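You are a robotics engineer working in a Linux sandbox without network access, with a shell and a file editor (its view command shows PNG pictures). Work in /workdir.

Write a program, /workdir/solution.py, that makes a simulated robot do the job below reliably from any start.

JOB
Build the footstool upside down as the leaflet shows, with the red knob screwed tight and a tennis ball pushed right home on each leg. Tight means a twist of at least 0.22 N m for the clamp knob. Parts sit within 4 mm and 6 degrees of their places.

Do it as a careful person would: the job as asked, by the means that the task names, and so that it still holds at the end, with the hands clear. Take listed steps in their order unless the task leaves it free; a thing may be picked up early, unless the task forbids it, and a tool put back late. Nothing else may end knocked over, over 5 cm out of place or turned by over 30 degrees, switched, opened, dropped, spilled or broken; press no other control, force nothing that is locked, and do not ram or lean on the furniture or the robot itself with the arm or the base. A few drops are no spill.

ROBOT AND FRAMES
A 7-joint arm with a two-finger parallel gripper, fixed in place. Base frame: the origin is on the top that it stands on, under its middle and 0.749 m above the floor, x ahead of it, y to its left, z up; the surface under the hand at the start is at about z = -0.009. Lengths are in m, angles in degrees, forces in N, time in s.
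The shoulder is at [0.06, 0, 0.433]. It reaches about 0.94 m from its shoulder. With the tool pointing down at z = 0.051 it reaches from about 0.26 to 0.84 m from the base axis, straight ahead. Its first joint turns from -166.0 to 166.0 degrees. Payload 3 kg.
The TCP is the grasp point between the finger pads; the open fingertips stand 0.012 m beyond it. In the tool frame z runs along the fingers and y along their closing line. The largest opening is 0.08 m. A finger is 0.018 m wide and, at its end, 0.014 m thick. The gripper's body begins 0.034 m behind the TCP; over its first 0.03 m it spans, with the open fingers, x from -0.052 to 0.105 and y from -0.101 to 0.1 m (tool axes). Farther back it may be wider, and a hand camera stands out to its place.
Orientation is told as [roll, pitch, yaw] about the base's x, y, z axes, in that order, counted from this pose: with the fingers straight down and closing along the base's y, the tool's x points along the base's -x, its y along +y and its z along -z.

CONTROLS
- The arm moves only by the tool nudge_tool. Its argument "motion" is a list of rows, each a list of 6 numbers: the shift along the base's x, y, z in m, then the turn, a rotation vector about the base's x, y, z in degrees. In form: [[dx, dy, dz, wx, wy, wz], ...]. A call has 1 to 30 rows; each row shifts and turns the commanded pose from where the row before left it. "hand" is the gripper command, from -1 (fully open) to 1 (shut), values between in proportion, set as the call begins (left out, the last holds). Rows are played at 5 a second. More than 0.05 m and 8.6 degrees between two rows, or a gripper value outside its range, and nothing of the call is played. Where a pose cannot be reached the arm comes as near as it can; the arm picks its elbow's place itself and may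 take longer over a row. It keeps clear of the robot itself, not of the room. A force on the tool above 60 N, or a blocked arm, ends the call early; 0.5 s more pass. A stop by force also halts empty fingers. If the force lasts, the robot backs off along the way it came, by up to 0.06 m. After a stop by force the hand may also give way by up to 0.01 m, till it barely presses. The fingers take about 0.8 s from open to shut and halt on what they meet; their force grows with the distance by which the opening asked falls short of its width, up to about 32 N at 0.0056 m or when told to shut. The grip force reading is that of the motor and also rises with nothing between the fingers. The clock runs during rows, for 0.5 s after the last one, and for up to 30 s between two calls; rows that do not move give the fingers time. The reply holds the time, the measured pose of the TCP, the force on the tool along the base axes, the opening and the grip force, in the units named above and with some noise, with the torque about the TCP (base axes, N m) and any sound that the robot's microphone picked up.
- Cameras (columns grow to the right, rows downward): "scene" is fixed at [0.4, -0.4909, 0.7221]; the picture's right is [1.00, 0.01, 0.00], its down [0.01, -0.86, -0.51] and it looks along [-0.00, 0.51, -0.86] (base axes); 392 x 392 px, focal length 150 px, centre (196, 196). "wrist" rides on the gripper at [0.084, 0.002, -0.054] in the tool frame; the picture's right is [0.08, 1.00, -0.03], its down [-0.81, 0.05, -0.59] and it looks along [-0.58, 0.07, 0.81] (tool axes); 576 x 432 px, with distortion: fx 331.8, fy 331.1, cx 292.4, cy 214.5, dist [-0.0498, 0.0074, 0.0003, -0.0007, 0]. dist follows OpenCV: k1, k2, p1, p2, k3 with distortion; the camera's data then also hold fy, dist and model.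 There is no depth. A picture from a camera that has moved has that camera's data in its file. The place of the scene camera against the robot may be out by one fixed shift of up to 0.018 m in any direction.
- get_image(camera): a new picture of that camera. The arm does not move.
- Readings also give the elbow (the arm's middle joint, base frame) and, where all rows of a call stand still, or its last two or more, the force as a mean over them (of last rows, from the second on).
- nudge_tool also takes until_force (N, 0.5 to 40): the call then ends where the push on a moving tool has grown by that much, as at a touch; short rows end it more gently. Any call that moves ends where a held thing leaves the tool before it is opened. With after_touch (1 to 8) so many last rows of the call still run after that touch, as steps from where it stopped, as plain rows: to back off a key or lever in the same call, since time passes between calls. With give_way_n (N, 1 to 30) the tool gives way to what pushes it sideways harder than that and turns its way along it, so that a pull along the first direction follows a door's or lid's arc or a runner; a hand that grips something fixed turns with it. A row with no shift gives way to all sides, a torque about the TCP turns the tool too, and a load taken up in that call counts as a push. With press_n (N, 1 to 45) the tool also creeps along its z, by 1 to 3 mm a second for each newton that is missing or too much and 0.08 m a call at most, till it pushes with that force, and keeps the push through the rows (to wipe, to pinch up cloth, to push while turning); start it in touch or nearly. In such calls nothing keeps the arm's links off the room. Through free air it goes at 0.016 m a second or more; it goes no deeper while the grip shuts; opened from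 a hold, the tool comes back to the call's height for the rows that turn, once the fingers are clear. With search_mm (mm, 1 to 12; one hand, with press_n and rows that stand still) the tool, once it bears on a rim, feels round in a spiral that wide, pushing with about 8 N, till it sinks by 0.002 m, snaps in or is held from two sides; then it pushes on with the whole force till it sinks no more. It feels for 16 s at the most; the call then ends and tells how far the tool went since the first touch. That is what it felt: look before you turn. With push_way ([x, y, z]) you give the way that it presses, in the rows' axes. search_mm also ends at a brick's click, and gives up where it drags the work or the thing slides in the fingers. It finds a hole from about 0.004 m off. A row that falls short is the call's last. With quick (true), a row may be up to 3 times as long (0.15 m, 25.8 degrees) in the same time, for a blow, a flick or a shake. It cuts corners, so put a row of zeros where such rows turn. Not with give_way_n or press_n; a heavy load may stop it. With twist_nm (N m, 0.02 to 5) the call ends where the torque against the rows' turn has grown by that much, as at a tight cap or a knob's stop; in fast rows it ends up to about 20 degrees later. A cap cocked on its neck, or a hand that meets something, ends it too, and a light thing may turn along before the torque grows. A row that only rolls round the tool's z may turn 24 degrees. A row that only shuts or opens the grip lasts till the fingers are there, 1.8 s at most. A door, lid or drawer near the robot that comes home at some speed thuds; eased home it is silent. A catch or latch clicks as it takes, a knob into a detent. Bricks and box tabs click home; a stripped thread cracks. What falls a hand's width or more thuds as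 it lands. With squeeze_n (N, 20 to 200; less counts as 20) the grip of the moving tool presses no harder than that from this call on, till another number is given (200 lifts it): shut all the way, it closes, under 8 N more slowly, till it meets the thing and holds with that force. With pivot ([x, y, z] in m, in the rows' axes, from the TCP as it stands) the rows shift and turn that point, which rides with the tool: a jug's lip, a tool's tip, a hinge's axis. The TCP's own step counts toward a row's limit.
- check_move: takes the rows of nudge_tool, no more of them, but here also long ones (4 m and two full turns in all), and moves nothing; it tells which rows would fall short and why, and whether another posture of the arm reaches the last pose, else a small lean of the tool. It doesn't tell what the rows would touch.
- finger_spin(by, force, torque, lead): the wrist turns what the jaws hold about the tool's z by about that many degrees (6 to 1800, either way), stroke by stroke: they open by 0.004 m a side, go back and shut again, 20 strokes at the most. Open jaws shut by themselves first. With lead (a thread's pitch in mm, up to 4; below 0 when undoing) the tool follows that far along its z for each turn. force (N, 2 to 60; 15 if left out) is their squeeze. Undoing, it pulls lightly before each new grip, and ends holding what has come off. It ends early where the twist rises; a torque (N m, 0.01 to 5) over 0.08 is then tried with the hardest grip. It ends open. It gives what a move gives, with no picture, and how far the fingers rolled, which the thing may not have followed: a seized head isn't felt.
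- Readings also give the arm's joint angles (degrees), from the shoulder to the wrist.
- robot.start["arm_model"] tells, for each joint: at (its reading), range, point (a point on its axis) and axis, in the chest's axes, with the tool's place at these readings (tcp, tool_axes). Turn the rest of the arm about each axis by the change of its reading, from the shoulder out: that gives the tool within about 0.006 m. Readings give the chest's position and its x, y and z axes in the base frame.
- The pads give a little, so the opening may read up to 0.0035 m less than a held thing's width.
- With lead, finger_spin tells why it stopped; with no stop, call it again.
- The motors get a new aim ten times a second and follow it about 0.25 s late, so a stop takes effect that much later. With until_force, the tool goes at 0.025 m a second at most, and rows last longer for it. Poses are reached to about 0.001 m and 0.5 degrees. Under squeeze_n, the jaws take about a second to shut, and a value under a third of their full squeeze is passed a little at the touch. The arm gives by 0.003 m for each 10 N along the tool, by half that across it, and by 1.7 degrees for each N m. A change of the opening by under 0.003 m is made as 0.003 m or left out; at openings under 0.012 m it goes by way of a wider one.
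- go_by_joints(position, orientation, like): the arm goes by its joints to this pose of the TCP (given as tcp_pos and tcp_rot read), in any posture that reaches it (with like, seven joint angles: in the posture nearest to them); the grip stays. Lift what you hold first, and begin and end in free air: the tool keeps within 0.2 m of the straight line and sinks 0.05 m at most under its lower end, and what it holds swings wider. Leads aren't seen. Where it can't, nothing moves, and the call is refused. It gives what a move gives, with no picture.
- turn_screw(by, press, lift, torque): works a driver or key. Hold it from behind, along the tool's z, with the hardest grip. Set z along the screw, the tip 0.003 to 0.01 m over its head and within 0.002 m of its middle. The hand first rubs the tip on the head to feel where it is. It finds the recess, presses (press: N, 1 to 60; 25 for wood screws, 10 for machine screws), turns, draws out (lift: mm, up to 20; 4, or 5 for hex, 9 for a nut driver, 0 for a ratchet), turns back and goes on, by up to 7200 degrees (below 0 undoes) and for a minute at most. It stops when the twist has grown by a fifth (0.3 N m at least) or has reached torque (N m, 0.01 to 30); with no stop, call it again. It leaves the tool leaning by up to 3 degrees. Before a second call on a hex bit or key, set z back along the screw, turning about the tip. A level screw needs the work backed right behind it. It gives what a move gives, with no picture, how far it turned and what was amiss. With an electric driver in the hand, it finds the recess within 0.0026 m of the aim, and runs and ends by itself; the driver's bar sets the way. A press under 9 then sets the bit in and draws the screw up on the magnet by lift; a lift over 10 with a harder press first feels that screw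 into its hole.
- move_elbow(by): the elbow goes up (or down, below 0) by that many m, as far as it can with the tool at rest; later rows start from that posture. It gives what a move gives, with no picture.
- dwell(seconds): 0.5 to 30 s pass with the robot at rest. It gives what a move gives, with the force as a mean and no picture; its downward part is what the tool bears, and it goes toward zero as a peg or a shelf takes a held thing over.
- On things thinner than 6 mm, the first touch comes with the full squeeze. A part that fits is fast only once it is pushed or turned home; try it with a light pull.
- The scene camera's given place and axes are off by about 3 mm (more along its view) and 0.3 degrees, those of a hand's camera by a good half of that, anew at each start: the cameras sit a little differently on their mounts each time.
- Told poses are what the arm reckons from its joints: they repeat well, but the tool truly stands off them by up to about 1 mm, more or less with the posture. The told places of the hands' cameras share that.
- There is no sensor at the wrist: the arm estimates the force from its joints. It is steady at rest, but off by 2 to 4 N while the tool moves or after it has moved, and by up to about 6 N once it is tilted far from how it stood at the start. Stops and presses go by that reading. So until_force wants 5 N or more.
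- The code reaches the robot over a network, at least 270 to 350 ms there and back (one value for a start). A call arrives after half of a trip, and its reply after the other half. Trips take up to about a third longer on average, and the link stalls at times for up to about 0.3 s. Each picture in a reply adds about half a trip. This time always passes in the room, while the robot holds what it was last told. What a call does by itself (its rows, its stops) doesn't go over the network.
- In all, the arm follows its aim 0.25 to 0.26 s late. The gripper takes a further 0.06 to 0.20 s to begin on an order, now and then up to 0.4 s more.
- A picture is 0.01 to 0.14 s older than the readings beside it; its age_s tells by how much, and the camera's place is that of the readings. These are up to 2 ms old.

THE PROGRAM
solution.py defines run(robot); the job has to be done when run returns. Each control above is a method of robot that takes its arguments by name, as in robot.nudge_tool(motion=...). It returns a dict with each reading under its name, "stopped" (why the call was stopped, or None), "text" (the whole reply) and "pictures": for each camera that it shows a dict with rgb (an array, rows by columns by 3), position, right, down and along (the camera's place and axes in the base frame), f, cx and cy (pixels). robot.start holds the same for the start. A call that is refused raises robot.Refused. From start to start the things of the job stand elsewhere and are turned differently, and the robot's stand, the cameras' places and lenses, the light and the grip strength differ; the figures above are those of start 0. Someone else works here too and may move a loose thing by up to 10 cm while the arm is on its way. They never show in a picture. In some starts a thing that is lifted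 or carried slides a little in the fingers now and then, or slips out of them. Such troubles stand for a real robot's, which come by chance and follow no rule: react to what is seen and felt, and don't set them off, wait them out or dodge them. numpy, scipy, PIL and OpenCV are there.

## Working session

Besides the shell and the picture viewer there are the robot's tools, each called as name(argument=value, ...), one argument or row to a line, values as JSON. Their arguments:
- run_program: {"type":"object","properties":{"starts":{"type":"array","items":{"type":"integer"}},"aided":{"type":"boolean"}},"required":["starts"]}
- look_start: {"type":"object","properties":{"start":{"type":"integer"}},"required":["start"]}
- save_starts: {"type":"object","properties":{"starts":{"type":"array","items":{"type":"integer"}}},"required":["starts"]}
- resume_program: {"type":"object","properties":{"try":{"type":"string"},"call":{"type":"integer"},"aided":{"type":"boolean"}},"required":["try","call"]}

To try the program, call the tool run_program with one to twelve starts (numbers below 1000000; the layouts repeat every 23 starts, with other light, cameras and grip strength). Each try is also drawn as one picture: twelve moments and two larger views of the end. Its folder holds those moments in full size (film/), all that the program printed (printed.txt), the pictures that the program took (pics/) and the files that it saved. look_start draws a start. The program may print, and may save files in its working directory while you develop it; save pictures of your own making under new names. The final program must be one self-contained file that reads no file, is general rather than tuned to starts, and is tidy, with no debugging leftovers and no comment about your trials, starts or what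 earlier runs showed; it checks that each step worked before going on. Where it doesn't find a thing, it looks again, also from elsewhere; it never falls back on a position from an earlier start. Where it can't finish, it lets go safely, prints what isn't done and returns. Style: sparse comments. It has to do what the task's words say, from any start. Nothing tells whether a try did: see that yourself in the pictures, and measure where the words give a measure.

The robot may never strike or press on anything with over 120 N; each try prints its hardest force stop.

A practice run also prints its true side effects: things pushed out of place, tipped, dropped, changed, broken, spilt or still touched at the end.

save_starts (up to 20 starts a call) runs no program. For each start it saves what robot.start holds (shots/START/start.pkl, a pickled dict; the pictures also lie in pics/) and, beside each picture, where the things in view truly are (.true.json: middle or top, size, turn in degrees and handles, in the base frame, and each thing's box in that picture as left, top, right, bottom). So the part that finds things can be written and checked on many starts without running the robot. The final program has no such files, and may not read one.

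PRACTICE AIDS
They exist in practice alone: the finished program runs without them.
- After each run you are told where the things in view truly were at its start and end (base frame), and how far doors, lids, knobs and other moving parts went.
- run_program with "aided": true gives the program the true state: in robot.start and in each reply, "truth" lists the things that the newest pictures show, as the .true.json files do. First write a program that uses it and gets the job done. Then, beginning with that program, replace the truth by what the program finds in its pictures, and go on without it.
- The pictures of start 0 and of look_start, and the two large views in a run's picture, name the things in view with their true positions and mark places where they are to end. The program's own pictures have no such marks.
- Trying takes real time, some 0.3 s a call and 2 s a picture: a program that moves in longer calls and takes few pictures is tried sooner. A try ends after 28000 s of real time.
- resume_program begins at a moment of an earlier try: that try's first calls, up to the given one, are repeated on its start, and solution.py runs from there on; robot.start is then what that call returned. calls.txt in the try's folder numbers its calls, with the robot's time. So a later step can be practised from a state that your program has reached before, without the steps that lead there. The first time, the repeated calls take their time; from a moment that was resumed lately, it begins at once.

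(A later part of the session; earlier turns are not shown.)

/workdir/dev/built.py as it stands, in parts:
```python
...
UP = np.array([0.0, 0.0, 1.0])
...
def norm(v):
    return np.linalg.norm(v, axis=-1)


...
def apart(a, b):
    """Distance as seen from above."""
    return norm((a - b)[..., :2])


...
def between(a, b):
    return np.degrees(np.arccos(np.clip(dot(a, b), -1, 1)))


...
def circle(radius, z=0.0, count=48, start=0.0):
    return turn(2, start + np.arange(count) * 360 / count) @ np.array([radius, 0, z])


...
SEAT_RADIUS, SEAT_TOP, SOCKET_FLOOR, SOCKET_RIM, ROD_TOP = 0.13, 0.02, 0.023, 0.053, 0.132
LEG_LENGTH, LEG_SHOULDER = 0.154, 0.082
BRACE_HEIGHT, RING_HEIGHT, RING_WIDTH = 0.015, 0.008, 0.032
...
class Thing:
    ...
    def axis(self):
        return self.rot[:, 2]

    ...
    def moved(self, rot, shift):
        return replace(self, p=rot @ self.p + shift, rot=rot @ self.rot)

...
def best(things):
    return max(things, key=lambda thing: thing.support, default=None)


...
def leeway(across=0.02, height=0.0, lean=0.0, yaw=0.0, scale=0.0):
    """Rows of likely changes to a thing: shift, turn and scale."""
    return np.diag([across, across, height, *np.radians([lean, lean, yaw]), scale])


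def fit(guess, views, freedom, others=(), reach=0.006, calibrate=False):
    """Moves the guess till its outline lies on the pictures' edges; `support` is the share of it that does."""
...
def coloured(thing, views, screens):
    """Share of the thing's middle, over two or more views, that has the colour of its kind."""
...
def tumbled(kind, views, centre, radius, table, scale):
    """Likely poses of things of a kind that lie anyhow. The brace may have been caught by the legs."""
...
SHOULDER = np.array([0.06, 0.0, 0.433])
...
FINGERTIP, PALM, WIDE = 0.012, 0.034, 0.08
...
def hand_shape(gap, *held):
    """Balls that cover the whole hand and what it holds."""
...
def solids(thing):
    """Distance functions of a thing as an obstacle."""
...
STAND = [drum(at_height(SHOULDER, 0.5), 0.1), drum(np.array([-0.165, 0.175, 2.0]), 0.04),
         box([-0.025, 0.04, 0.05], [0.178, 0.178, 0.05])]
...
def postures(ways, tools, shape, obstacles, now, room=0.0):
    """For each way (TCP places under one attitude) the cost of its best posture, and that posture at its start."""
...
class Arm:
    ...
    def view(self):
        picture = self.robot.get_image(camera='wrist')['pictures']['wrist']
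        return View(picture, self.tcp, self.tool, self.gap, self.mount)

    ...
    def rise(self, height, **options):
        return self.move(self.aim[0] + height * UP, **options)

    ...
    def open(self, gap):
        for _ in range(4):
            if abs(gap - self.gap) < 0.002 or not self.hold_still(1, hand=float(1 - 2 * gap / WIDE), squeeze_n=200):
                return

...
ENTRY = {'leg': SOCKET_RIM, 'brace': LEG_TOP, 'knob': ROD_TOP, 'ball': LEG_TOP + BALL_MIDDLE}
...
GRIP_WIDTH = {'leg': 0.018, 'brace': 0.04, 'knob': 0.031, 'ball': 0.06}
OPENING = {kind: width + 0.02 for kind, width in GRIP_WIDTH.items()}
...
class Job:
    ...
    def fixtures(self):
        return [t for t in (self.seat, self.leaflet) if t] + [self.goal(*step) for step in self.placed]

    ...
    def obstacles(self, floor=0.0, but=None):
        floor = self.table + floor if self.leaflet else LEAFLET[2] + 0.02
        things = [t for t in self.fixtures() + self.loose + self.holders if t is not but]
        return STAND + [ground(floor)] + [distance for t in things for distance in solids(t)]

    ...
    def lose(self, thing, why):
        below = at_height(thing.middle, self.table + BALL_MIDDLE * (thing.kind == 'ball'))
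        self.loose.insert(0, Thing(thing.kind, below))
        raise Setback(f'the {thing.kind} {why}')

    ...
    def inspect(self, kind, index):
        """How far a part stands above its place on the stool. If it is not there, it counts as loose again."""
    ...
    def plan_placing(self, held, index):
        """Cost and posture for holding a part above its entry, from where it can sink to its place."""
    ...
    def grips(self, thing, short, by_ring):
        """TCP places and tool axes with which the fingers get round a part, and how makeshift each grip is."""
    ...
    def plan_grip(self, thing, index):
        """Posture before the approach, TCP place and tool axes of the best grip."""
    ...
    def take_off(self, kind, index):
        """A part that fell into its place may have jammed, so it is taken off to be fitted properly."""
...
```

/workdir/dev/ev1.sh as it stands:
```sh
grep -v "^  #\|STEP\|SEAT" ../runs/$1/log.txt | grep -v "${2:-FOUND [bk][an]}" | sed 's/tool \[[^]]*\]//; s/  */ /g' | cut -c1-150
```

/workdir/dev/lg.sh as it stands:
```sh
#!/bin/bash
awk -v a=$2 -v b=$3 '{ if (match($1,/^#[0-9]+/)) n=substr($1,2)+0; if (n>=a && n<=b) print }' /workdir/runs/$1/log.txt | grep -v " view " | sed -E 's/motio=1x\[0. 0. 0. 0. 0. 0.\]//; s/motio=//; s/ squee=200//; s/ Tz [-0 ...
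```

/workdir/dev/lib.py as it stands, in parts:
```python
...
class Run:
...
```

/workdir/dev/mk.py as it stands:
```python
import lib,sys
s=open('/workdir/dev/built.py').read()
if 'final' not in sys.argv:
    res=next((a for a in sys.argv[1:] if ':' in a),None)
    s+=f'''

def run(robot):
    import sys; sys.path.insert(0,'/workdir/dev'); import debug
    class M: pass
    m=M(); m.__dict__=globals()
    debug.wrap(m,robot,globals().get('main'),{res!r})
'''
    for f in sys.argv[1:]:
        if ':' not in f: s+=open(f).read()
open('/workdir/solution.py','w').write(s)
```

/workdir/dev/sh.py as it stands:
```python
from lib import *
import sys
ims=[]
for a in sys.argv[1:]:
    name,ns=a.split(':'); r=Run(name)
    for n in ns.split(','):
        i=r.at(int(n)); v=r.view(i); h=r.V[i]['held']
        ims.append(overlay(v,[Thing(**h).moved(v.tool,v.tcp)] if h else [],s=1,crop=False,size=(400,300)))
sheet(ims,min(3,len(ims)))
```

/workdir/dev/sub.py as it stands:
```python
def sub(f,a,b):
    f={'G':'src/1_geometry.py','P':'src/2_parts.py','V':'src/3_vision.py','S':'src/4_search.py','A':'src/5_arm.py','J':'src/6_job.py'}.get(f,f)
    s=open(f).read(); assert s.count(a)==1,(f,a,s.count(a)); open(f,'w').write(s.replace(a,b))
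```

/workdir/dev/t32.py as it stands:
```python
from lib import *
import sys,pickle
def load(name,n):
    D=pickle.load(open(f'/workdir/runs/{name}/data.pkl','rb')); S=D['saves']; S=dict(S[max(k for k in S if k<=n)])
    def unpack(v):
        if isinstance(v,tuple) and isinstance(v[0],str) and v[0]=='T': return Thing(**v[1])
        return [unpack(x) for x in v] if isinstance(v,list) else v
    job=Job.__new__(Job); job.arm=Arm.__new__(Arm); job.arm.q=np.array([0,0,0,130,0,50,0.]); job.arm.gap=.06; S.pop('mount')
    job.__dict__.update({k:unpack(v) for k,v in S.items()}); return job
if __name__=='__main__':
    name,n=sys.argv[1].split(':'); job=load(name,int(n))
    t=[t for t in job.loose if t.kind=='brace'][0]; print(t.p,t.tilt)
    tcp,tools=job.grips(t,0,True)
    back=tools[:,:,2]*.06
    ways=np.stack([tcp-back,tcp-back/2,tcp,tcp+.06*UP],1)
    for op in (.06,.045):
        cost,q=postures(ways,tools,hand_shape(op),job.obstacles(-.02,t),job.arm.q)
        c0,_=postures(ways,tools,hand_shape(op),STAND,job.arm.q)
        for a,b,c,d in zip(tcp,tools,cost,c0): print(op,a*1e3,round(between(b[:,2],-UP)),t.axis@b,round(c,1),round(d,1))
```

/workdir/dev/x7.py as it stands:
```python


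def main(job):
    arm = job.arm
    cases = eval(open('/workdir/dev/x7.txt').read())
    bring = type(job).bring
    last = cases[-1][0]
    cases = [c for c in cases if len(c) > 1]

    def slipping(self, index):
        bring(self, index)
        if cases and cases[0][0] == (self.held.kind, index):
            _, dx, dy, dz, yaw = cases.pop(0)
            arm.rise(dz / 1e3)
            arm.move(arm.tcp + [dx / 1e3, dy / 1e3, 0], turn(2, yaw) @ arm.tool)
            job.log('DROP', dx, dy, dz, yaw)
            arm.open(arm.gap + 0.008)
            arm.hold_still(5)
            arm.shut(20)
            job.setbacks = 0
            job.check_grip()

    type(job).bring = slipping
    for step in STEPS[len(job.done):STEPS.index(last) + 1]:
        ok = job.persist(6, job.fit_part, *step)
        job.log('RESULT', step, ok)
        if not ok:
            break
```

```bash
cd /workdir/dev && cat > t36.py <<'E'
from t32 import *
import built
C=[('057_start231',[.443,.385,.019],180,300),('057_start249',[.752,.267,.004],140,260),('057_start250',[.389,.427,.008],170,280)]
for name,c,a,b in C:
    r=Run(name); c=np.array(c); job=load(name,b)
    print(name,'leaflet dist',[round(float(d(c)),3) for d in solids(job.leaflet)])
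    for s in r.D['stocks']:
        n=r.V[s['views'][0]]['n']
        if not a<n<b or len(s['views'])>7 or apart(c,s['centre'])>s['radius']: continue
        V=[r.view(i) for i in s['views']]; known=job.fixtures()
        G=[g for g in tumbled('leg',V,s['centre'],s['radius'],job.table,job.seat.scale)]
        N=[g for g in G if norm(g.middle-c)<.03]
        F=[fit(g,V,leeway(height=.01,lean=20,yaw=20),known,reach=.01) for g in N]
        f=best(F)
        print(' ',n,len(V),len(G),len(N),f and (round(f.support,2),round(coloured(f,V,known),2),(f.middle-c)*1e3),flush=True)
E
timeout 500 python3 t36.py
```

```text
057_start231 leaflet dist [0.019, 0.098]
  219 2 48 10 (np.float64(0.44), np.float64(1.0), array([ 3.13, -1.12, -7.3 ]))
057_start249 leaflet dist [-0.01, 0.073]
  142 3 48 8 (np.float64(0.61), np.float64(1.0), array([ 2.22,  0.28, 11.06]))
  178 3 48 10 (np.float64(0.66), np.float64(0.94), array([-2.25,  2.8 , -0.93]))
  241 3 48 8 (np.float64(0.38), np.float64(0.94), array([ 5.13, 13.43,  2.05]))
057_start250 leaflet dist [-0.01, 0.074]
  186 2 48 10 (np.float64(0.9), np.float64(1.0), array([ 0.29, -0.21, -1.04]))
  190 3 48 10 (np.float64(0.93), np.float64(1.0), array([ 0.4 , -0.55,  1.22]))
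  230 3 48 8 (np.float64(0.92), np.float64(1.0), array([-0.04, -0.85,  1.3 ]))
  237 6 48 12 (np.float64(0.84), np.float64(1.0), array([ 0.06, -0.45, -0.04]))
```

```bash
cd /workdir/dev && for t in 025_start8 031_start30 031_start32 041_start25 031_start25; do echo == $t; grep -B4 -A40 "PRINT.*\(leg\|ball\) slipped" ../runs/$t/log.txt | grep "GOT\|left the\|FOUND\|PRINT" | sed 's/tool \[[^]]*\]//; s/err \[[^]]*\]//; s/  */ /g; s/yaw.*//' | cut -c1-150 | head -5; done
```

```text
== 025_start8
 #107 nudge motio=7x[ 0. 0. 65. 0. 0. 0.] -> t226 [ 100.9 -634. 198.6] [ 0. -0.1 63.8] F [ 0. -0.1 -0.8] Tz -0.18 gap 0.0 row 7: the held thing left t
PRINT leg: the leg slipped out of the fingers
 FOUND leg [ 93.1 -701.8 1.5] s0.79 tilt 0.0/0 
 FOUND leg [ 101.4 -634.2 0.8] s0.74 tilt 0.0/0 
 FOUND ball [ 189.1 -593.8 30.4] s0.86 tilt 0.0/0 
== 031_start30
 #91 nudge motio=7x[ 0. 0. 65. 0. 0. 0.] -> t207 [ 176.2 -436.8 192.8] [ -0.1 29.8 -74.9] F [-0.2 1.7 -0.7] Tz -0.06 gap 0.0 row 7: the held thing lef
PRINT Setback: the leg slipped out of the fingers.
 FOUND leg [ 176. -435.7 -5.7] s0.97 tilt 0.0/0 
 FOUND knob [ 244.2 -327.6 -5.4] s1.00 tilt 0.0/0 
 GOT leg [ 175.5 -435.9 -5.4] s0.95 tilt 0.2/0 
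== 031_start32
 #95 nudge motio=7x[ 0. 0. 65. 0. 0. 0.] -> t215 [ 210.7 -361.3 184.8] [ 0. 30.1 -67.5] F [-1.2 -0.5 1. ] Tz -0.29 gap 0.0 row 6: the held thing left 
PRINT Setback: the leg slipped out of the fingers.
 FOUND leg [ 209.8 -361.2 0.2] s0.98 tilt 0.0/0 
 FOUND knob [ 330.6 -290.3 -2.7] s1.00 tilt 0.0/0 
 GOT leg [ 209.6 -361.4 0.1] s0.97 tilt 0.1/0 
== 041_start25
 #87 nudge motio=7x[ 0. 0. 65. 0. 0. 0.] -> t197 [ 169.1 -439.4 187.7] [ -0.2 29.9 -76.2] F [ 1.9 -0.1 0.7] Tz -0.11 gap 3.5 row 7: the held thing lef
PRINT Setback: the leg slipped out of the fingers.
 FOUND leg [ 169.5 -439.8 -0.7] s0.97 tilt 0.0/0 
 FOUND knob [ 261.4 -329.7 -1.2] s1.00 tilt 0.0/0 
 GOT leg [ 169.7 -439.4 -0.5] s0.94 tilt 0.2/0 
== 031_start25
 GOT ball [ 256.8 -325.4 31.1] s0.95 tilt 32.0/31 
 #496 nudge motio=8x[ 50.9 -3.5 102.2 1. -12.2 -0.7] -> t1223 [ 306. -326. 182.8] [ -1.6 11.7 -179.7] F [0.6 1.5 1.2] Tz -0.06 gap 32.0 row 7: the hel
PRINT Setback: the ball slipped out of the fingers.
 FOUND ball [ 605.1 -239.9 26.8] s0.89 tilt 44.1/137 
 FOUND ball [ 605.2 -239.6 26.8] s0.91 tilt 136.8/137 
```

```bash
cd /workdir/dev; python3 - <<'E'
from sub import sub
sub('J','''        self.fallen = False
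        self.arm.open(WIDE)
''','''        self.arm.open(WIDE)
''')
sub('J','''            raise
        self.arm.rise(ENTRY''','''            raise
        self.fallen = False
        self.arm.rise(ENTRY''')
sub('J','''        for thorough in (False, True):
''','''        for thorough in (False, True)[self.fallen:]:
''')
sub('J','''        self.placed.remove((kind, index))
        return self.lose(goal''','''        self.placed.remove((kind, index))
        self.fallen = False
        return self.lose(goal''')
sub('J','''        if self.fallen:
            self.take_off(kind, index)
''','''        if self.fallen and self.setbacks < 5:
            self.take_off(kind, index)
''')
sub('J','''        self.inspect(kind, index)
        if kind == 'knob':''','''        self.inspect(kind, index)
        self.fallen = False
        if kind == 'knob':''')
sub('J','''[0.135, 0.115, 0.095] if''','''[0.135, 0.115, 0.095, 0.065, 0.04, 0.015] if''')
sub('J','''        by_ring = kind == 'brace' and apart(tcp, fine.p) > 0.05
        if abs(arm.gap - (RING_WIDTH if by_ring else GRIP_WIDTH[kind]) * thing.scale) > 0.004:
''','''        if abs(arm.gap - width_at(fine, tcp) * thing.scale) > 0.004:
''')
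sub('J','''def between_pads(thing):''','''def width_at(thing, point):
    if thing.kind == 'brace' and norm(point - thing.p) > 0.05:
        return RING_WIDTH
    return LEG_WIDTH if thing.kind == 'leg' and norm(point - thing.p) < LEG_SHOULDER else GRIP_WIDTH[thing.kind]


def between_pads(thing):''')
sub('P','LEG_LENGTH, LEG_SHOULDER = 0.154, 0.082','LEG_LENGTH, LEG_SHOULDER, LEG_WIDTH = 0.154, 0.082, 0.0236')
sub('P','(0.0118, 0.002), (0.0118, LEG_SHOULDER)','(LEG_WIDTH / 2, 0.002), (LEG_WIDTH / 2, LEG_SHOULDER)')
sub('J','(norm(tcp - tcp[i]) < 0.06)','(norm(tcp - tcp[i]) < 0.015)')
E
cat > t37.py <<'E'
from t32 import *
import time
for a in sys.argv[1:]:
    name,n=a.split(':'); job=load(name,int(n)); job.draw_tray=lambda t:0
    for t in job.loose:
        if t.tilt>15 and t.kind=='leg':
            t0=time.process_time()
            try:
                q,tcp,tool=job.plan_grip(t,len(job.done)); h=t.moved(tool.T,-tcp@tool)
                s=f'h {norm(tcp-t.p):.3f} rel {np.degrees(np.arctan2(h.axis[0],-h.axis[2])):.0f} place {job.plan_placing(h,len(job.done))[0]:.1f}'
            except Setback as e: s=str(e)
            print(a,t.middle,round(apart(t.middle,SHOULDER),2),s,round(time.process_time()-t0,1))
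E
python3 t37.py 057_start246:240 057_start247:330 057_start38:310 056_start234:199
```

```text
057_start246:240 [0.81 0.14 0.01] 0.77 h 0.015 rel 100 place inf 0.9
057_start247:330 [0.34 0.41 0.01] 0.5 the leg cannot be gripped where it is 1.0
057_start38:310 [ 0.36 -0.15  0.05] 0.33 h 0.041 rel 110 place inf 2.7
056_start234:199 [0.7  0.2  0.01] 0.67 h 0.061 rel 70 place 9.9 1.1
```

```bash
cd /workdir/dev && python3 - <<'E'
from sub import sub
sub('J','''circle(0.085, SEAT_TOP, 4)''','''circle(0.1, SEAT_TOP, 4)''')
sub('J','''        i = np.argmin(cost + between(tools @ held.axis, UP) + 100 * (apart(tcp, SHOULDER) - 0.5) ** 2)
''','''        tilt = between(tools @ held.axis, UP)
        if held.kind == 'leg':  # one that would not stand is laid flat
            tilt = np.minimum(tilt, 10 + np.abs(tilt - 90))
        i = np.argmin(cost + tilt + 100 * (apart(tcp, SHOULDER) - 0.5) ** 2)
''')
E
echo "[(('brace',0),0,0,20,0),(('knob',0),6,3,10,0),(('ball',0),0,0,0,0),(('ball',1),-20,-20,20,0)]" > x7.txt; grep "STEP leg 3" ../runs/056_start234/log.txt | tail -2; python3 mk.py x7.py 056_start234:$(grep "STEP leg 3" ../runs/056_start234/log.txt | tail -1 | sed 's/.*#\([0-9]*\).*/\1/')
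```

```text
STEP leg 3 at #176 cpu 34
STEP leg 3 at #187 cpu 45
```

resume_program(
  try="056_start234",
  call=187,
  aided=true,
)

```text
start 234: the program ran to its end; ended at 823 s after 159 calls; force stops 0; side effects: fs leg0 is still touched; picture: runs/058_start234/film.png
truly, at the start (base frame, m): footstool leg middle [0.793, 0.375, 0.077], turned 35.0 degrees; footstool leg middle [0.349, -0.132, 0.077], turned -17.0 degrees; footstool leg middle [0.752, 0.321, 0.077], turned 29.0 degrees; footstool leg middle [0.3, -0.209, 0.077], turned -82.0 degrees; cross brace middle [0.268, -0.062, 0.008], turned -50.0 degrees; tennis ball middle [0.716, 0.409, 0.03], turned 18.0 degrees; tennis ball middle [0.658, 0.332, 0.03], turned 48.0 degrees; tennis ball middle [0.673, 0.477, 0.03], turned 135.0 degrees; tennis ball middle [0.581, 0.39, 0.03], turned -147.0 degrees; clamp knob middle [0.402, -0.106, 0.012], turned 82.0 degrees
truly, at the end (base frame, m): footstool leg middle [0.186, -0.199, 0.23], turned -30.0 degrees; footstool leg middle [0.534, 0.217, 0.097], turned 71.0 degrees; footstool leg middle [0.459, 0.057, 0.097], turned 13.0 degrees; footstool leg middle [0.416, 0.175, 0.097], turned -23.0 degrees; cross brace middle [0.268, -0.062, 0.008], turned -50.0 degrees; tennis ball middle [0.716, 0.409, 0.03], turned 18.0 degrees; tennis ball middle [0.659, 0.332, 0.03], turned 48.0 degrees; tennis ball middle [0.674, 0.477, 0.03], turned 135.0 degrees; tennis ball middle [0.582, 0.39, 0.03], turned -147.0 degrees; clamp knob middle [0.402, -0.106, 0.012], turned 82.0 degrees; brace tray middle [0.278, -0.094, 0.011], turned -134.0 degrees
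```

```bash
cd /workdir/dev && ./ev1.sh 058_start234 "FOUND [bk]" | sed 's/yaw.*rel/rel/; s/ yaw.*//' | head -40; ./lg.sh 058_start234 200 225 150 | grep -v "view\|FOUND\|go_by"
```

```text
 FOUND leg [645. 141.3 7.1] s0.90 err [-0.1 -0.6 -1.3] tilt 85.1/85
 FOUND leg [645. 141.5 7.2] s0.93 err [ 0.1 -0.5 -1.7] tilt 85.5/85
 GOT leg [645. 141.5 7.2] s0.93 err [ -1.9 2.5 -65.7] tilt 85.5/86 rel pitch 70 [-52.6 -0. 32.9]
 HELD leg [593. 132.1 98.2] s0.87 err [-0. -1.6 -0.4] tilt 0.2/0 rel [-52.6 -0. 32.9]
 STUCK leg [592.8 133.3 44.8] s0.87 err [ 0.1 -1.7 -0.9] tilt 0.2/0
PRINT Setback: the leg found nothing to bear on.
PRINT Setback: the seat is not to be seen.
PRINT Setback: the seat is not to be seen.
PRINT Setback: the seat is not to be seen.
PRINT Setback: the seat is not to be seen.
PRINT Setback: the seat is not to be seen.
RESULT ('leg', 3) False
END [('leg', 0), ('leg', 1), ('leg', 2)]
 #204 nudge 1x[0.1 -0.5 0.1 ] -> [676.4 217.2 72.9] [30.7 -12.6 -145.8] F [1.4 -0.3 2.1] gap 38.0 
 #205 nudge 15x[7.8 -31.4 -49.8 ] until=8 -> [684.4 185.5 25.2] [30.2 -12.5 -145.6] F [0.6 -0.1 4. ] gap 38.0 
 #206 nudge hand=1.0 squee=36 -> [684.7 185.8 25.2] [30.2 -12.7 -145.5] F [-1.1 -0.1 4.4] gap 22.4 
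 #207 nudge 7x[0. 0. 65. ] -> [684.4 185.1 89.3] [30.6 -12.8 -145.7] F [1.4 0.4 -0.1] gap 22.4 
 GOT leg [645. 141.5 7.2] s0.93 tool [14.4 -35.3 53.6] tilt 85.5/86
 #208 nudge 11x[-0.4 0. 119.5 -0.4 -0.2 0. ] -> [684.1 184.8 208.9] [31.3 -12.9 -145.8] F [2.8 -0.6 -1.7] gap 22.4 
 #210 nudge 14x[-55.9 -48.7 -22.4 14. -8.5 -78.5] -> [628.4 138. 187.1] [18.9 -3.3 137.4] F [1.9 0.1 0.6] gap 22.4 
 #212 nudge 13x[-36.9 -7.9 16.8 -0.7 11.3 -71.6] -> [591.9 128.6 204.5] [29. -2.4 64.6] F [1. 0.8 1.9] gap 22.4 
 #214 nudge 13x[-10.6 2.1 54. -2.7 35.3 -66.2] -> [581.4 131.3 258.1] [42.9 29. 0.2] F [1.9 0.1 -1.9] gap 22.4 
 #216 nudge 12x[13.2 -11.5 70.4 6.3 47.7 -45.5] -> [594.4 119.6 328.7] [0. 70.1 -82.8] F [1.7 1.4 1. ] gap 22.4 
 #217 nudge 11x[0. 0. -170. ] -> [594.5 119.5 158.4] [0.4 69.8 -82.4] F [0.2 1.9 3.1] gap 22.4 
 SEAT True seat [506.5 157. -5.7] s1.00 tool [-1.9 -0.4 1.8] tilt 0.0/0
 HELD leg [593. 132.1 98.2] s0.87 tool [-1. -0.2 -1.4] tilt 0.2/0
 #220 nudge 1x[-0.3 1.4 -15.1 ] -> [593.8 121.4 143.2] [-0.1 69.8 -82.8] F [3.3 1.1 0.8] gap 22.4 
 #221 nudge 30x[0. 0. -73.1 ] until=8 -> [594.2 121. 106. ] [-0.2 69.8 -82.9] F [0.3 -1. 3.2] gap 22.4 row 18: 
 #222 nudge 8x[0. 0. 0. ] press=12 -> [594.6 120.6 105.7] [-0.8 70. -83.3] F [-2.1 -3. 11.8] gap 22.4 
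 #223 nudge 15x[0. 0. -35.6 ] until=8 -> [594.6 120.3 105.4] [-0.2 70.2 -82.8] F [2. 1.8 1.5] gap 22.4 row 3: 
 #224 nudge 8x[0. 0. 0. ] press=12 -> [594.7 120.5 105.4] [-0.6 70. -83.1] F [-0.7 -1. 8.6] gap 22.4 
 STUCK leg [592.8 133.3 44.8] s0.87 tool [-1.4 -0.1 -1.3] tilt 0.2/0
 #225 nudge 5x[0. 0. 41. ] -> [594.1 121.6 143.6] [-0.4 70. -82.9] F [1.8 0.5 -1.3] gap 22.4 
```

```bash
cd /workdir/dev && ./lg.sh 058_start234 226 240 150 | grep -v "view\|FOUND\|go_by"; python3 sh.py 058_start234:219,240,250
```

```text
 #226 nudge 2x[-33.8 -4.8 -0.2 0. -0.1 -0. ] -> [562.6 115.4 145.4] [-1.9 69.7 -83.6] F [10.5 -0.8 3.5] gap 22.4 
 #227 nudge 1x[-2.3 1.4 -2. 0.4 -0.6 -0.7] -> [560.7 116. 142.9] [-0.6 69.7 -82.8] F [12.5 -1. 4.2] gap 22.4 
 #228 nudge 26x[0. 0. -64.8 ] until=6 -> [560.5 117.9 141.7] [1. 70. -81.7] F [7.4 0. 0. ] gap 22.4 row 3: 
 #229 nudge 7x[0. 0. 68.3 ] -> [557.6 118.2 209.5] [2.6 70.4 -81.3] F [2.8 1.7 0.9] gap 22.4 
 #230 nudge 2x[36.7 3.1 -2.5 -0.5 0.8 1.1] -> [595. 120.8 208. ] [0.2 69.8 -82.2] F [1.3 -1.4 0.9] gap 22.4 
 #231 nudge 30x[0. 0. -74.3 ] until=8 -> [594.6 121.1 132.7] [0.2 69.9 -82.2] F [2.3 -0.7 2.6] gap 22.4 
PRINT Setback: the leg found nothing to bear on.
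 #232 nudge 6x[0.3 -0.2 111.6 ] -> [594.6 120.7 243.8] [0.1 69.9 -82.3] F [1.7 -0.5 -1.7] gap 22.4 
STEP leg 3 at #232 cpu 9
 #233 nudge 6x[-0.5 0.6 24.5 -0. -0. 0.3] -> [593.8 121.6 268.5] [-0.8 69.8 -83. ] F [1.8 -0.3 0.7] gap 22.4 
 #235 nudge 3x[2.3 0.1 -46.8 0. 0. 9.4] -> [596.4 121.5 222.4] [0. 70.1 -73.1] F [1.7 -1.1 2.5] gap 22.4 
 SEAT False seat [506.5 157. -5.7] s1.00 tool [3.2 15.9 15.9] tilt 0.0/0
 #237 nudge 12x[-117.4 -23.2 41. -22.5 -35.4 40.6] -> [478.8 98.6 263.3] [16.3 29.2 -17.7] F [2.4 -0.5 -1.6] gap 22.4 
 #238 nudge 11x[-69.2 -16.6 39.3 -13.9 -31.2 50.8] -> [409.6 82.3 302. ] [-0.2 0.1 30. ] F [1.5 0.1 -0.9] gap 22.4 
 #240 nudge 16x[186.5 -43.7 42.4 -0. 0.1 90. ] -> [597.3 38.2 345. ] [0.1 -0.2 119.7] F [1. 0.5 0.1] gap 22.4 
```

View /workdir/tmp/a.png

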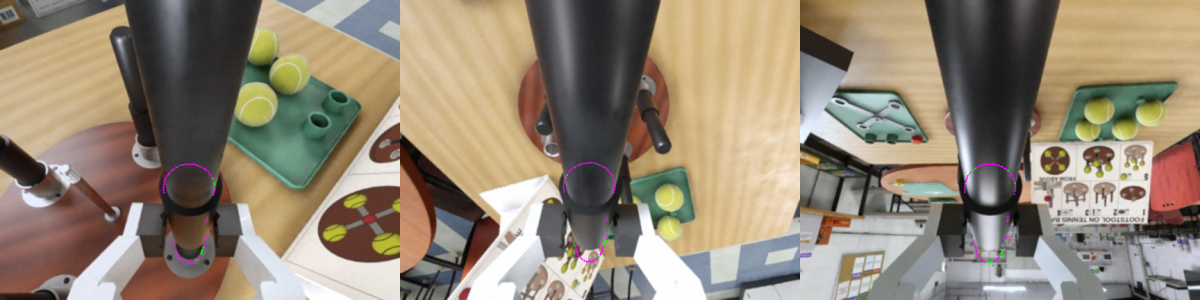

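```bash
cd /workdir/dev && python3 - <<'E'
from sub import sub
sub('J','''            if not (lying and kind == 'knob') and np.isfinite''','''            awkward = lying and (kind == 'knob' or kind == 'leg' and norm(self.held.p) < LEG_SHOULDER)
            if not awkward and np.isfinite''')
E
python3 mk.py x7.py 056_start234:187
```

```text
(no output)
```

resume_program(
  try="056_start234",
  call=187,
  aided=true,
)

```text
start 234: the program ran to its end; ended at 1048 s after 236 calls; force stops 0; side effects: fs knob was dropped, not set down; picture: runs/059_start234/film.png
truly, at the start (base frame, m): footstool leg middle [0.793, 0.375, 0.077], turned 35.0 degrees; footstool leg middle [0.349, -0.132, 0.077], turned -17.0 degrees; footstool leg middle [0.752, 0.321, 0.077], turned 29.0 degrees; footstool leg middle [0.3, -0.209, 0.077], turned -82.0 degrees; cross brace middle [0.268, -0.062, 0.008], turned -50.0 degrees; tennis ball middle [0.716, 0.409, 0.03], turned 18.0 degrees; tennis ball middle [0.658, 0.332, 0.03], turned 48.0 degrees; tennis ball middle [0.673, 0.477, 0.03], turned 135.0 degrees; tennis ball middle [0.581, 0.39, 0.03], turned -147.0 degrees; clamp knob middle [0.402, -0.106, 0.012], turned 82.0 degrees
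truly, at the end (base frame, m): footstool leg middle [0.592, 0.134, 0.097], turned -47.0 degrees; footstool leg middle [0.529, 0.241, 0.097], turned 83.0 degrees; footstool leg middle [0.484, 0.071, 0.097], turned 26.0 degrees; footstool leg middle [0.421, 0.179, 0.097], turned -12.0 degrees; cross brace middle [0.508, 0.156, 0.109], turned 30.0 degrees; tennis ball middle [0.716, 0.409, 0.03], turned 18.0 degrees; tennis ball middle [0.658, 0.332, 0.03], turned 48.0 degrees; tennis ball middle [0.673, 0.477, 0.03], turned 135.0 degrees; tennis ball middle [0.581, 0.39, 0.03], turned -147.0 degrees; clamp knob middle [0.66, 0.142, 0.008], turned 10.0 degrees; footstool seat middle [0.507, 0.156, 0.063], turned -150.0 degrees; footstool leaflet middle [0.885, 0.229, 0.124], turned -129.0 degrees; tennis ball tray middle [0.675, 0.379, 0.011], turned -127.0 degrees; brace tray middle [0.272, -0.088, 0.011], turned -134.0 degrees
```

```bash
cd /workdir/dev && ./ev1.sh 059_start234 "FOUND ba" | sed 's/yaw.*rel/rel/; s/ yaw.*//' | head -40
```

```text
 FOUND leg [644.9 141.7 7.2] s0.91 err [-0.1 -0.3 -1.3] tilt 85.2/85
 FOUND leg [644.9 141.6 7. ] s0.94 err [ 0. -0.5 -1.8] tilt 85.4/85
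 GOT leg [644.9 141.6 7. ] s0.94 err [ -2. 1.5 -67.8] tilt 85.4/85 rel pitch 69 [-52. 0. 35.4]
PUTDOWN leg
 LETGO leg [455.7 242.6 18.6] s0.85 err [ 0.1 0.8 -1. ] tilt 0.3/0
 FOUND leg [455.6 242.1 17.1] s0.98 err [-0.4 -0.9 -2.6] tilt 0.0/0
 GOT leg [455.6 242.1 17.1] s0.98 err [ -0.4 0.1 -67.6] tilt 0.0/0 rel pitch 0 [ 0.3 -0. 128.5]
 HELD leg [593.9 132.7 97.8] s0.93 err [ 0.4 -0.5 -2.8] tilt 0.5/0 rel [ 0.3 -0. 128.5]
 LETGO leg [592.1 133.2 17.1] s0.93 err [-0.6 -0.2 -2.5] tilt 0.3/0
 INSPECT leg 3 -0.6
RESULT ('leg', 3) True
 FOUND brace [267. -62. -2.] s0.98 err [-1. -0. -2.5] tilt 0.0/0
 FOUND knob [ 401.7 -105.9 -1.4] s1.00 err [-0.3 0.1 -2.3] tilt 0.0/0
 GOT brace [267. -62. -2.] s0.98 err [ 0. -0. -67.5] tilt 0.0/0 rel pitch -6 [ 1.9 0. 15.6]
 HELD brace [507.1 155.7 202.3] s0.96 err [ 1.1 0.8 -2.1] tilt 0.2/0 rel [ 1.9 0. 15.6]
DROP 0 0 20 0
PRINT Setback: the brace slipped out of the fingers above its place.
 INSPECT brace 0 -2.4
 HELD brace [507.4 155.8 201.3] s0.85 err [ 0.4 -0.2 -2.2] tilt 0.1/0 rel [-0.3 -0. 11. ]
 LETGO brace [507.9 155.8 99.4] s0.85 err [-0.1 -0.3 -2.1] tilt 0.1/0
 INSPECT brace 0 -2.5
RESULT ('brace', 0) True
 FOUND knob [ 402.1 -106. -1.7] s1.00 err [ 0.1 -0. -2.7] tilt 0.0/0
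 GOT knob [ 402.1 -106. -1.7] s1.00 err [ 0.1 -1. -65.7] tilt 0.0/1 rel pitch 0 [ 0.7 -0. 21.3]
 HELD knob [507.1 155.2 157.2] s1.00 err [ 0.1 -0.7 -1.7] tilt 0.1/1 rel [ 0.7 -0. 21.3]
DROP 6 3 10 0
 LETGO knob [507.2 155.2 121.7] s1.00 err [ 0.2 -0.8 -2.2] tilt 0.4/0
PRINT Setback: the knob is not in its place.
 FOUND knob [657.4 139.5 -3.6] s0.88 err [-2.6 -2.5 -0.6] tilt 0.0/180
 FOUND knob [660. 141.3 16.7] s1.00 err [-0.2 -0.4 -2.4] tilt 178.0/180
PRINT Setback: the knob cannot be gripped where it is.
 FOUND knob [659.9 141.8 16.5] s0.99 err [-0.1 -0.3 -2.6] tilt 179.5/180
 FOUND knob [660. 141.7 16.5] s1.00 err [-0. -0.2 -2.5] tilt 179.5/180
PRINT Setback: the knob cannot be gripped where it is.
 FOUND knob [660.2 141.1 16.5] s0.96 err [-0.1 -0.4 -2.5] tilt 177.0/180
 FOUND knob [659.7 141.7 16.4] s0.98 err [-0.2 -0.3 -2.6] tilt 179.5/180
PRINT Setback: the knob cannot be gripped where it is.
 FOUND knob [661.3 142.7 16.5] s1.00 err [ 0.1 -0.1 -2.4] tilt 172.5/180
 FOUND knob [659.8 142.3 16.5] s0.99 err [-0.2 -0.2 -2.6] tilt 177.5/180
PRINT Setback: the knob cannot be gripped where it is.
```

```bash
cd /workdir/dev && grep -A9 "DROP 6" ../runs/059_start234/log.txt | sed 's/  */ /g' | cut -c1-190; cat > t38.py <<'E'
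from t32 import *
name,n=sys.argv[1].split(':'); job=load(name,int(n))
t=[t for t in job.loose if t.kind==sys.argv[2] and t.tilt>15][0]; print(t.p,t.tilt,[round(float(d(t.middle)),3) for d in solids(job.leaflet)])
tcp,tools,_=job.grips(t,0,False)
back=tools[:,:,2]*.06
ways=np.stack([tcp-back,tcp-back/2,tcp,tcp+.06*UP],1); sh=hand_shape(OPENING[t.kind])
F=job.fixtures()
for nm,obs in (('none',[]),('leaflet',[job.leaflet]),('stool',[f for f in F if f.kind!='leaflet']),('both',F)):
    c,_=postures(ways,tools,sh,STAND+[d for o in obs for d in solids(o)],job.arm.q); print(nm,np.isfinite(c).sum(),len(c))
for room in (-.005,-.01,-.015,-.02):
    c,_=postures(ways,tools,sh,job.obstacles(-.02,t),job.arm.q,room); print(room,np.isfinite(c).sum())
E
python3 t38.py 059_start234:420 knob
```

```text
DROP 6 3 10 0
 #302 nudge motio=1x[0. 0. 0. 0. 0. 0.] hand=0.0 squee=200 -> t698 [513.8 158.8 188. ] [ 0.1 -0.2 117.8] F [ 1.9 -1.2 2. ] Tz 0.21 gap 39.9 
 #303 nudge motio=5x[0. 0. 0. 0. 0. 0.] -> t700 [513.8 158.8 188.1] [ 0.1 -0.2 117.8] F [ 2. -1.2 1.9] Tz 0.2 gap 39.9 
 #304 nudge motio=1x[0. 0. 0. 0. 0. 0.] hand=1.0 squee=20 -> t701 [513.7 158.7 188.8] [ 0.1 -0.2 117.8] F [1.3 0. 1.4] Tz 0.22 gap 32.0 
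 #305 nudge motio=2x[ -6.3 -2.5 -25.2 0. -0.1 0. ] -> t702 [507.5 156.4 163.2] [ 0.1 -0.2 117.8] F [0.4 2.2 3.2] Tz 0.17 gap 32.0 
 #306 nudge motio=12x[ 0. 0. -28. 0. 0. 0.] until=8 -> t706 [507. 155.8 143. ] [ 0.4 -0.2 117.8] F [ 4.3 -0.3 -1.4] Tz 0.13 gap 32.0 row 10: 
 LETGO knob [507.2 155.2 121.7] s1.00 err [ 0.2 -0.8 -2.2] tool [0.8 0.1 2.2] tilt 0.4/0 yaw 60.0/142.0
 #307 nudge motio=1x[0. 0. 0. 0. 0. 0.] hand=-0.275 squee=200 -> t707 [507.4 156. 146.3] [ 0. -0.2 117.8] F [1. 1. 1.4] Tz -0.01 gap 51.2 
 #308 nudge motio=5x[ 0. 0. 98. 0. 0. 0.] -> t709 [506.7 155.9 244.4] [ 0. -0.2 117.8] F [0.9 0.1 0.4] Tz -0.05 gap 50.8 
 #309 view 26
[0.66 0.14 0.02] 177.52627162268482 [0.009, 0.102]
none 102 120
leaflet 14 120
stool 6 120
both 0 120
-0.005 0
-0.01 0
-0.015 0
-0.02 5
```

```bash
cd /workdir/dev; wc -l src/*.py; cat mk.py
```

```text
   92 src/1_geometry.py
   92 src/2_parts.py
  152 src/3_vision.py
  222 src/4_search.py
  277 src/5_arm.py
  686 src/6_job.py
 1521 total
import lib,sys
s=open('/workdir/dev/built.py').read()
if 'final' not in sys.argv:
    res=next((a for a in sys.argv[1:] if ':' in a),None)
    s+=f'''

def run(robot):
    import sys; sys.path.insert(0,'/workdir/dev'); import debug
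    class M: pass
    m=M(); m.__dict__=globals()
    debug.wrap(m,robot,globals().get('main'),{res!r})
'''
    for f in sys.argv[1:]:
        if ':' not in f: s+=open(f).read()
open('/workdir/solution.py','w').write(s)
```

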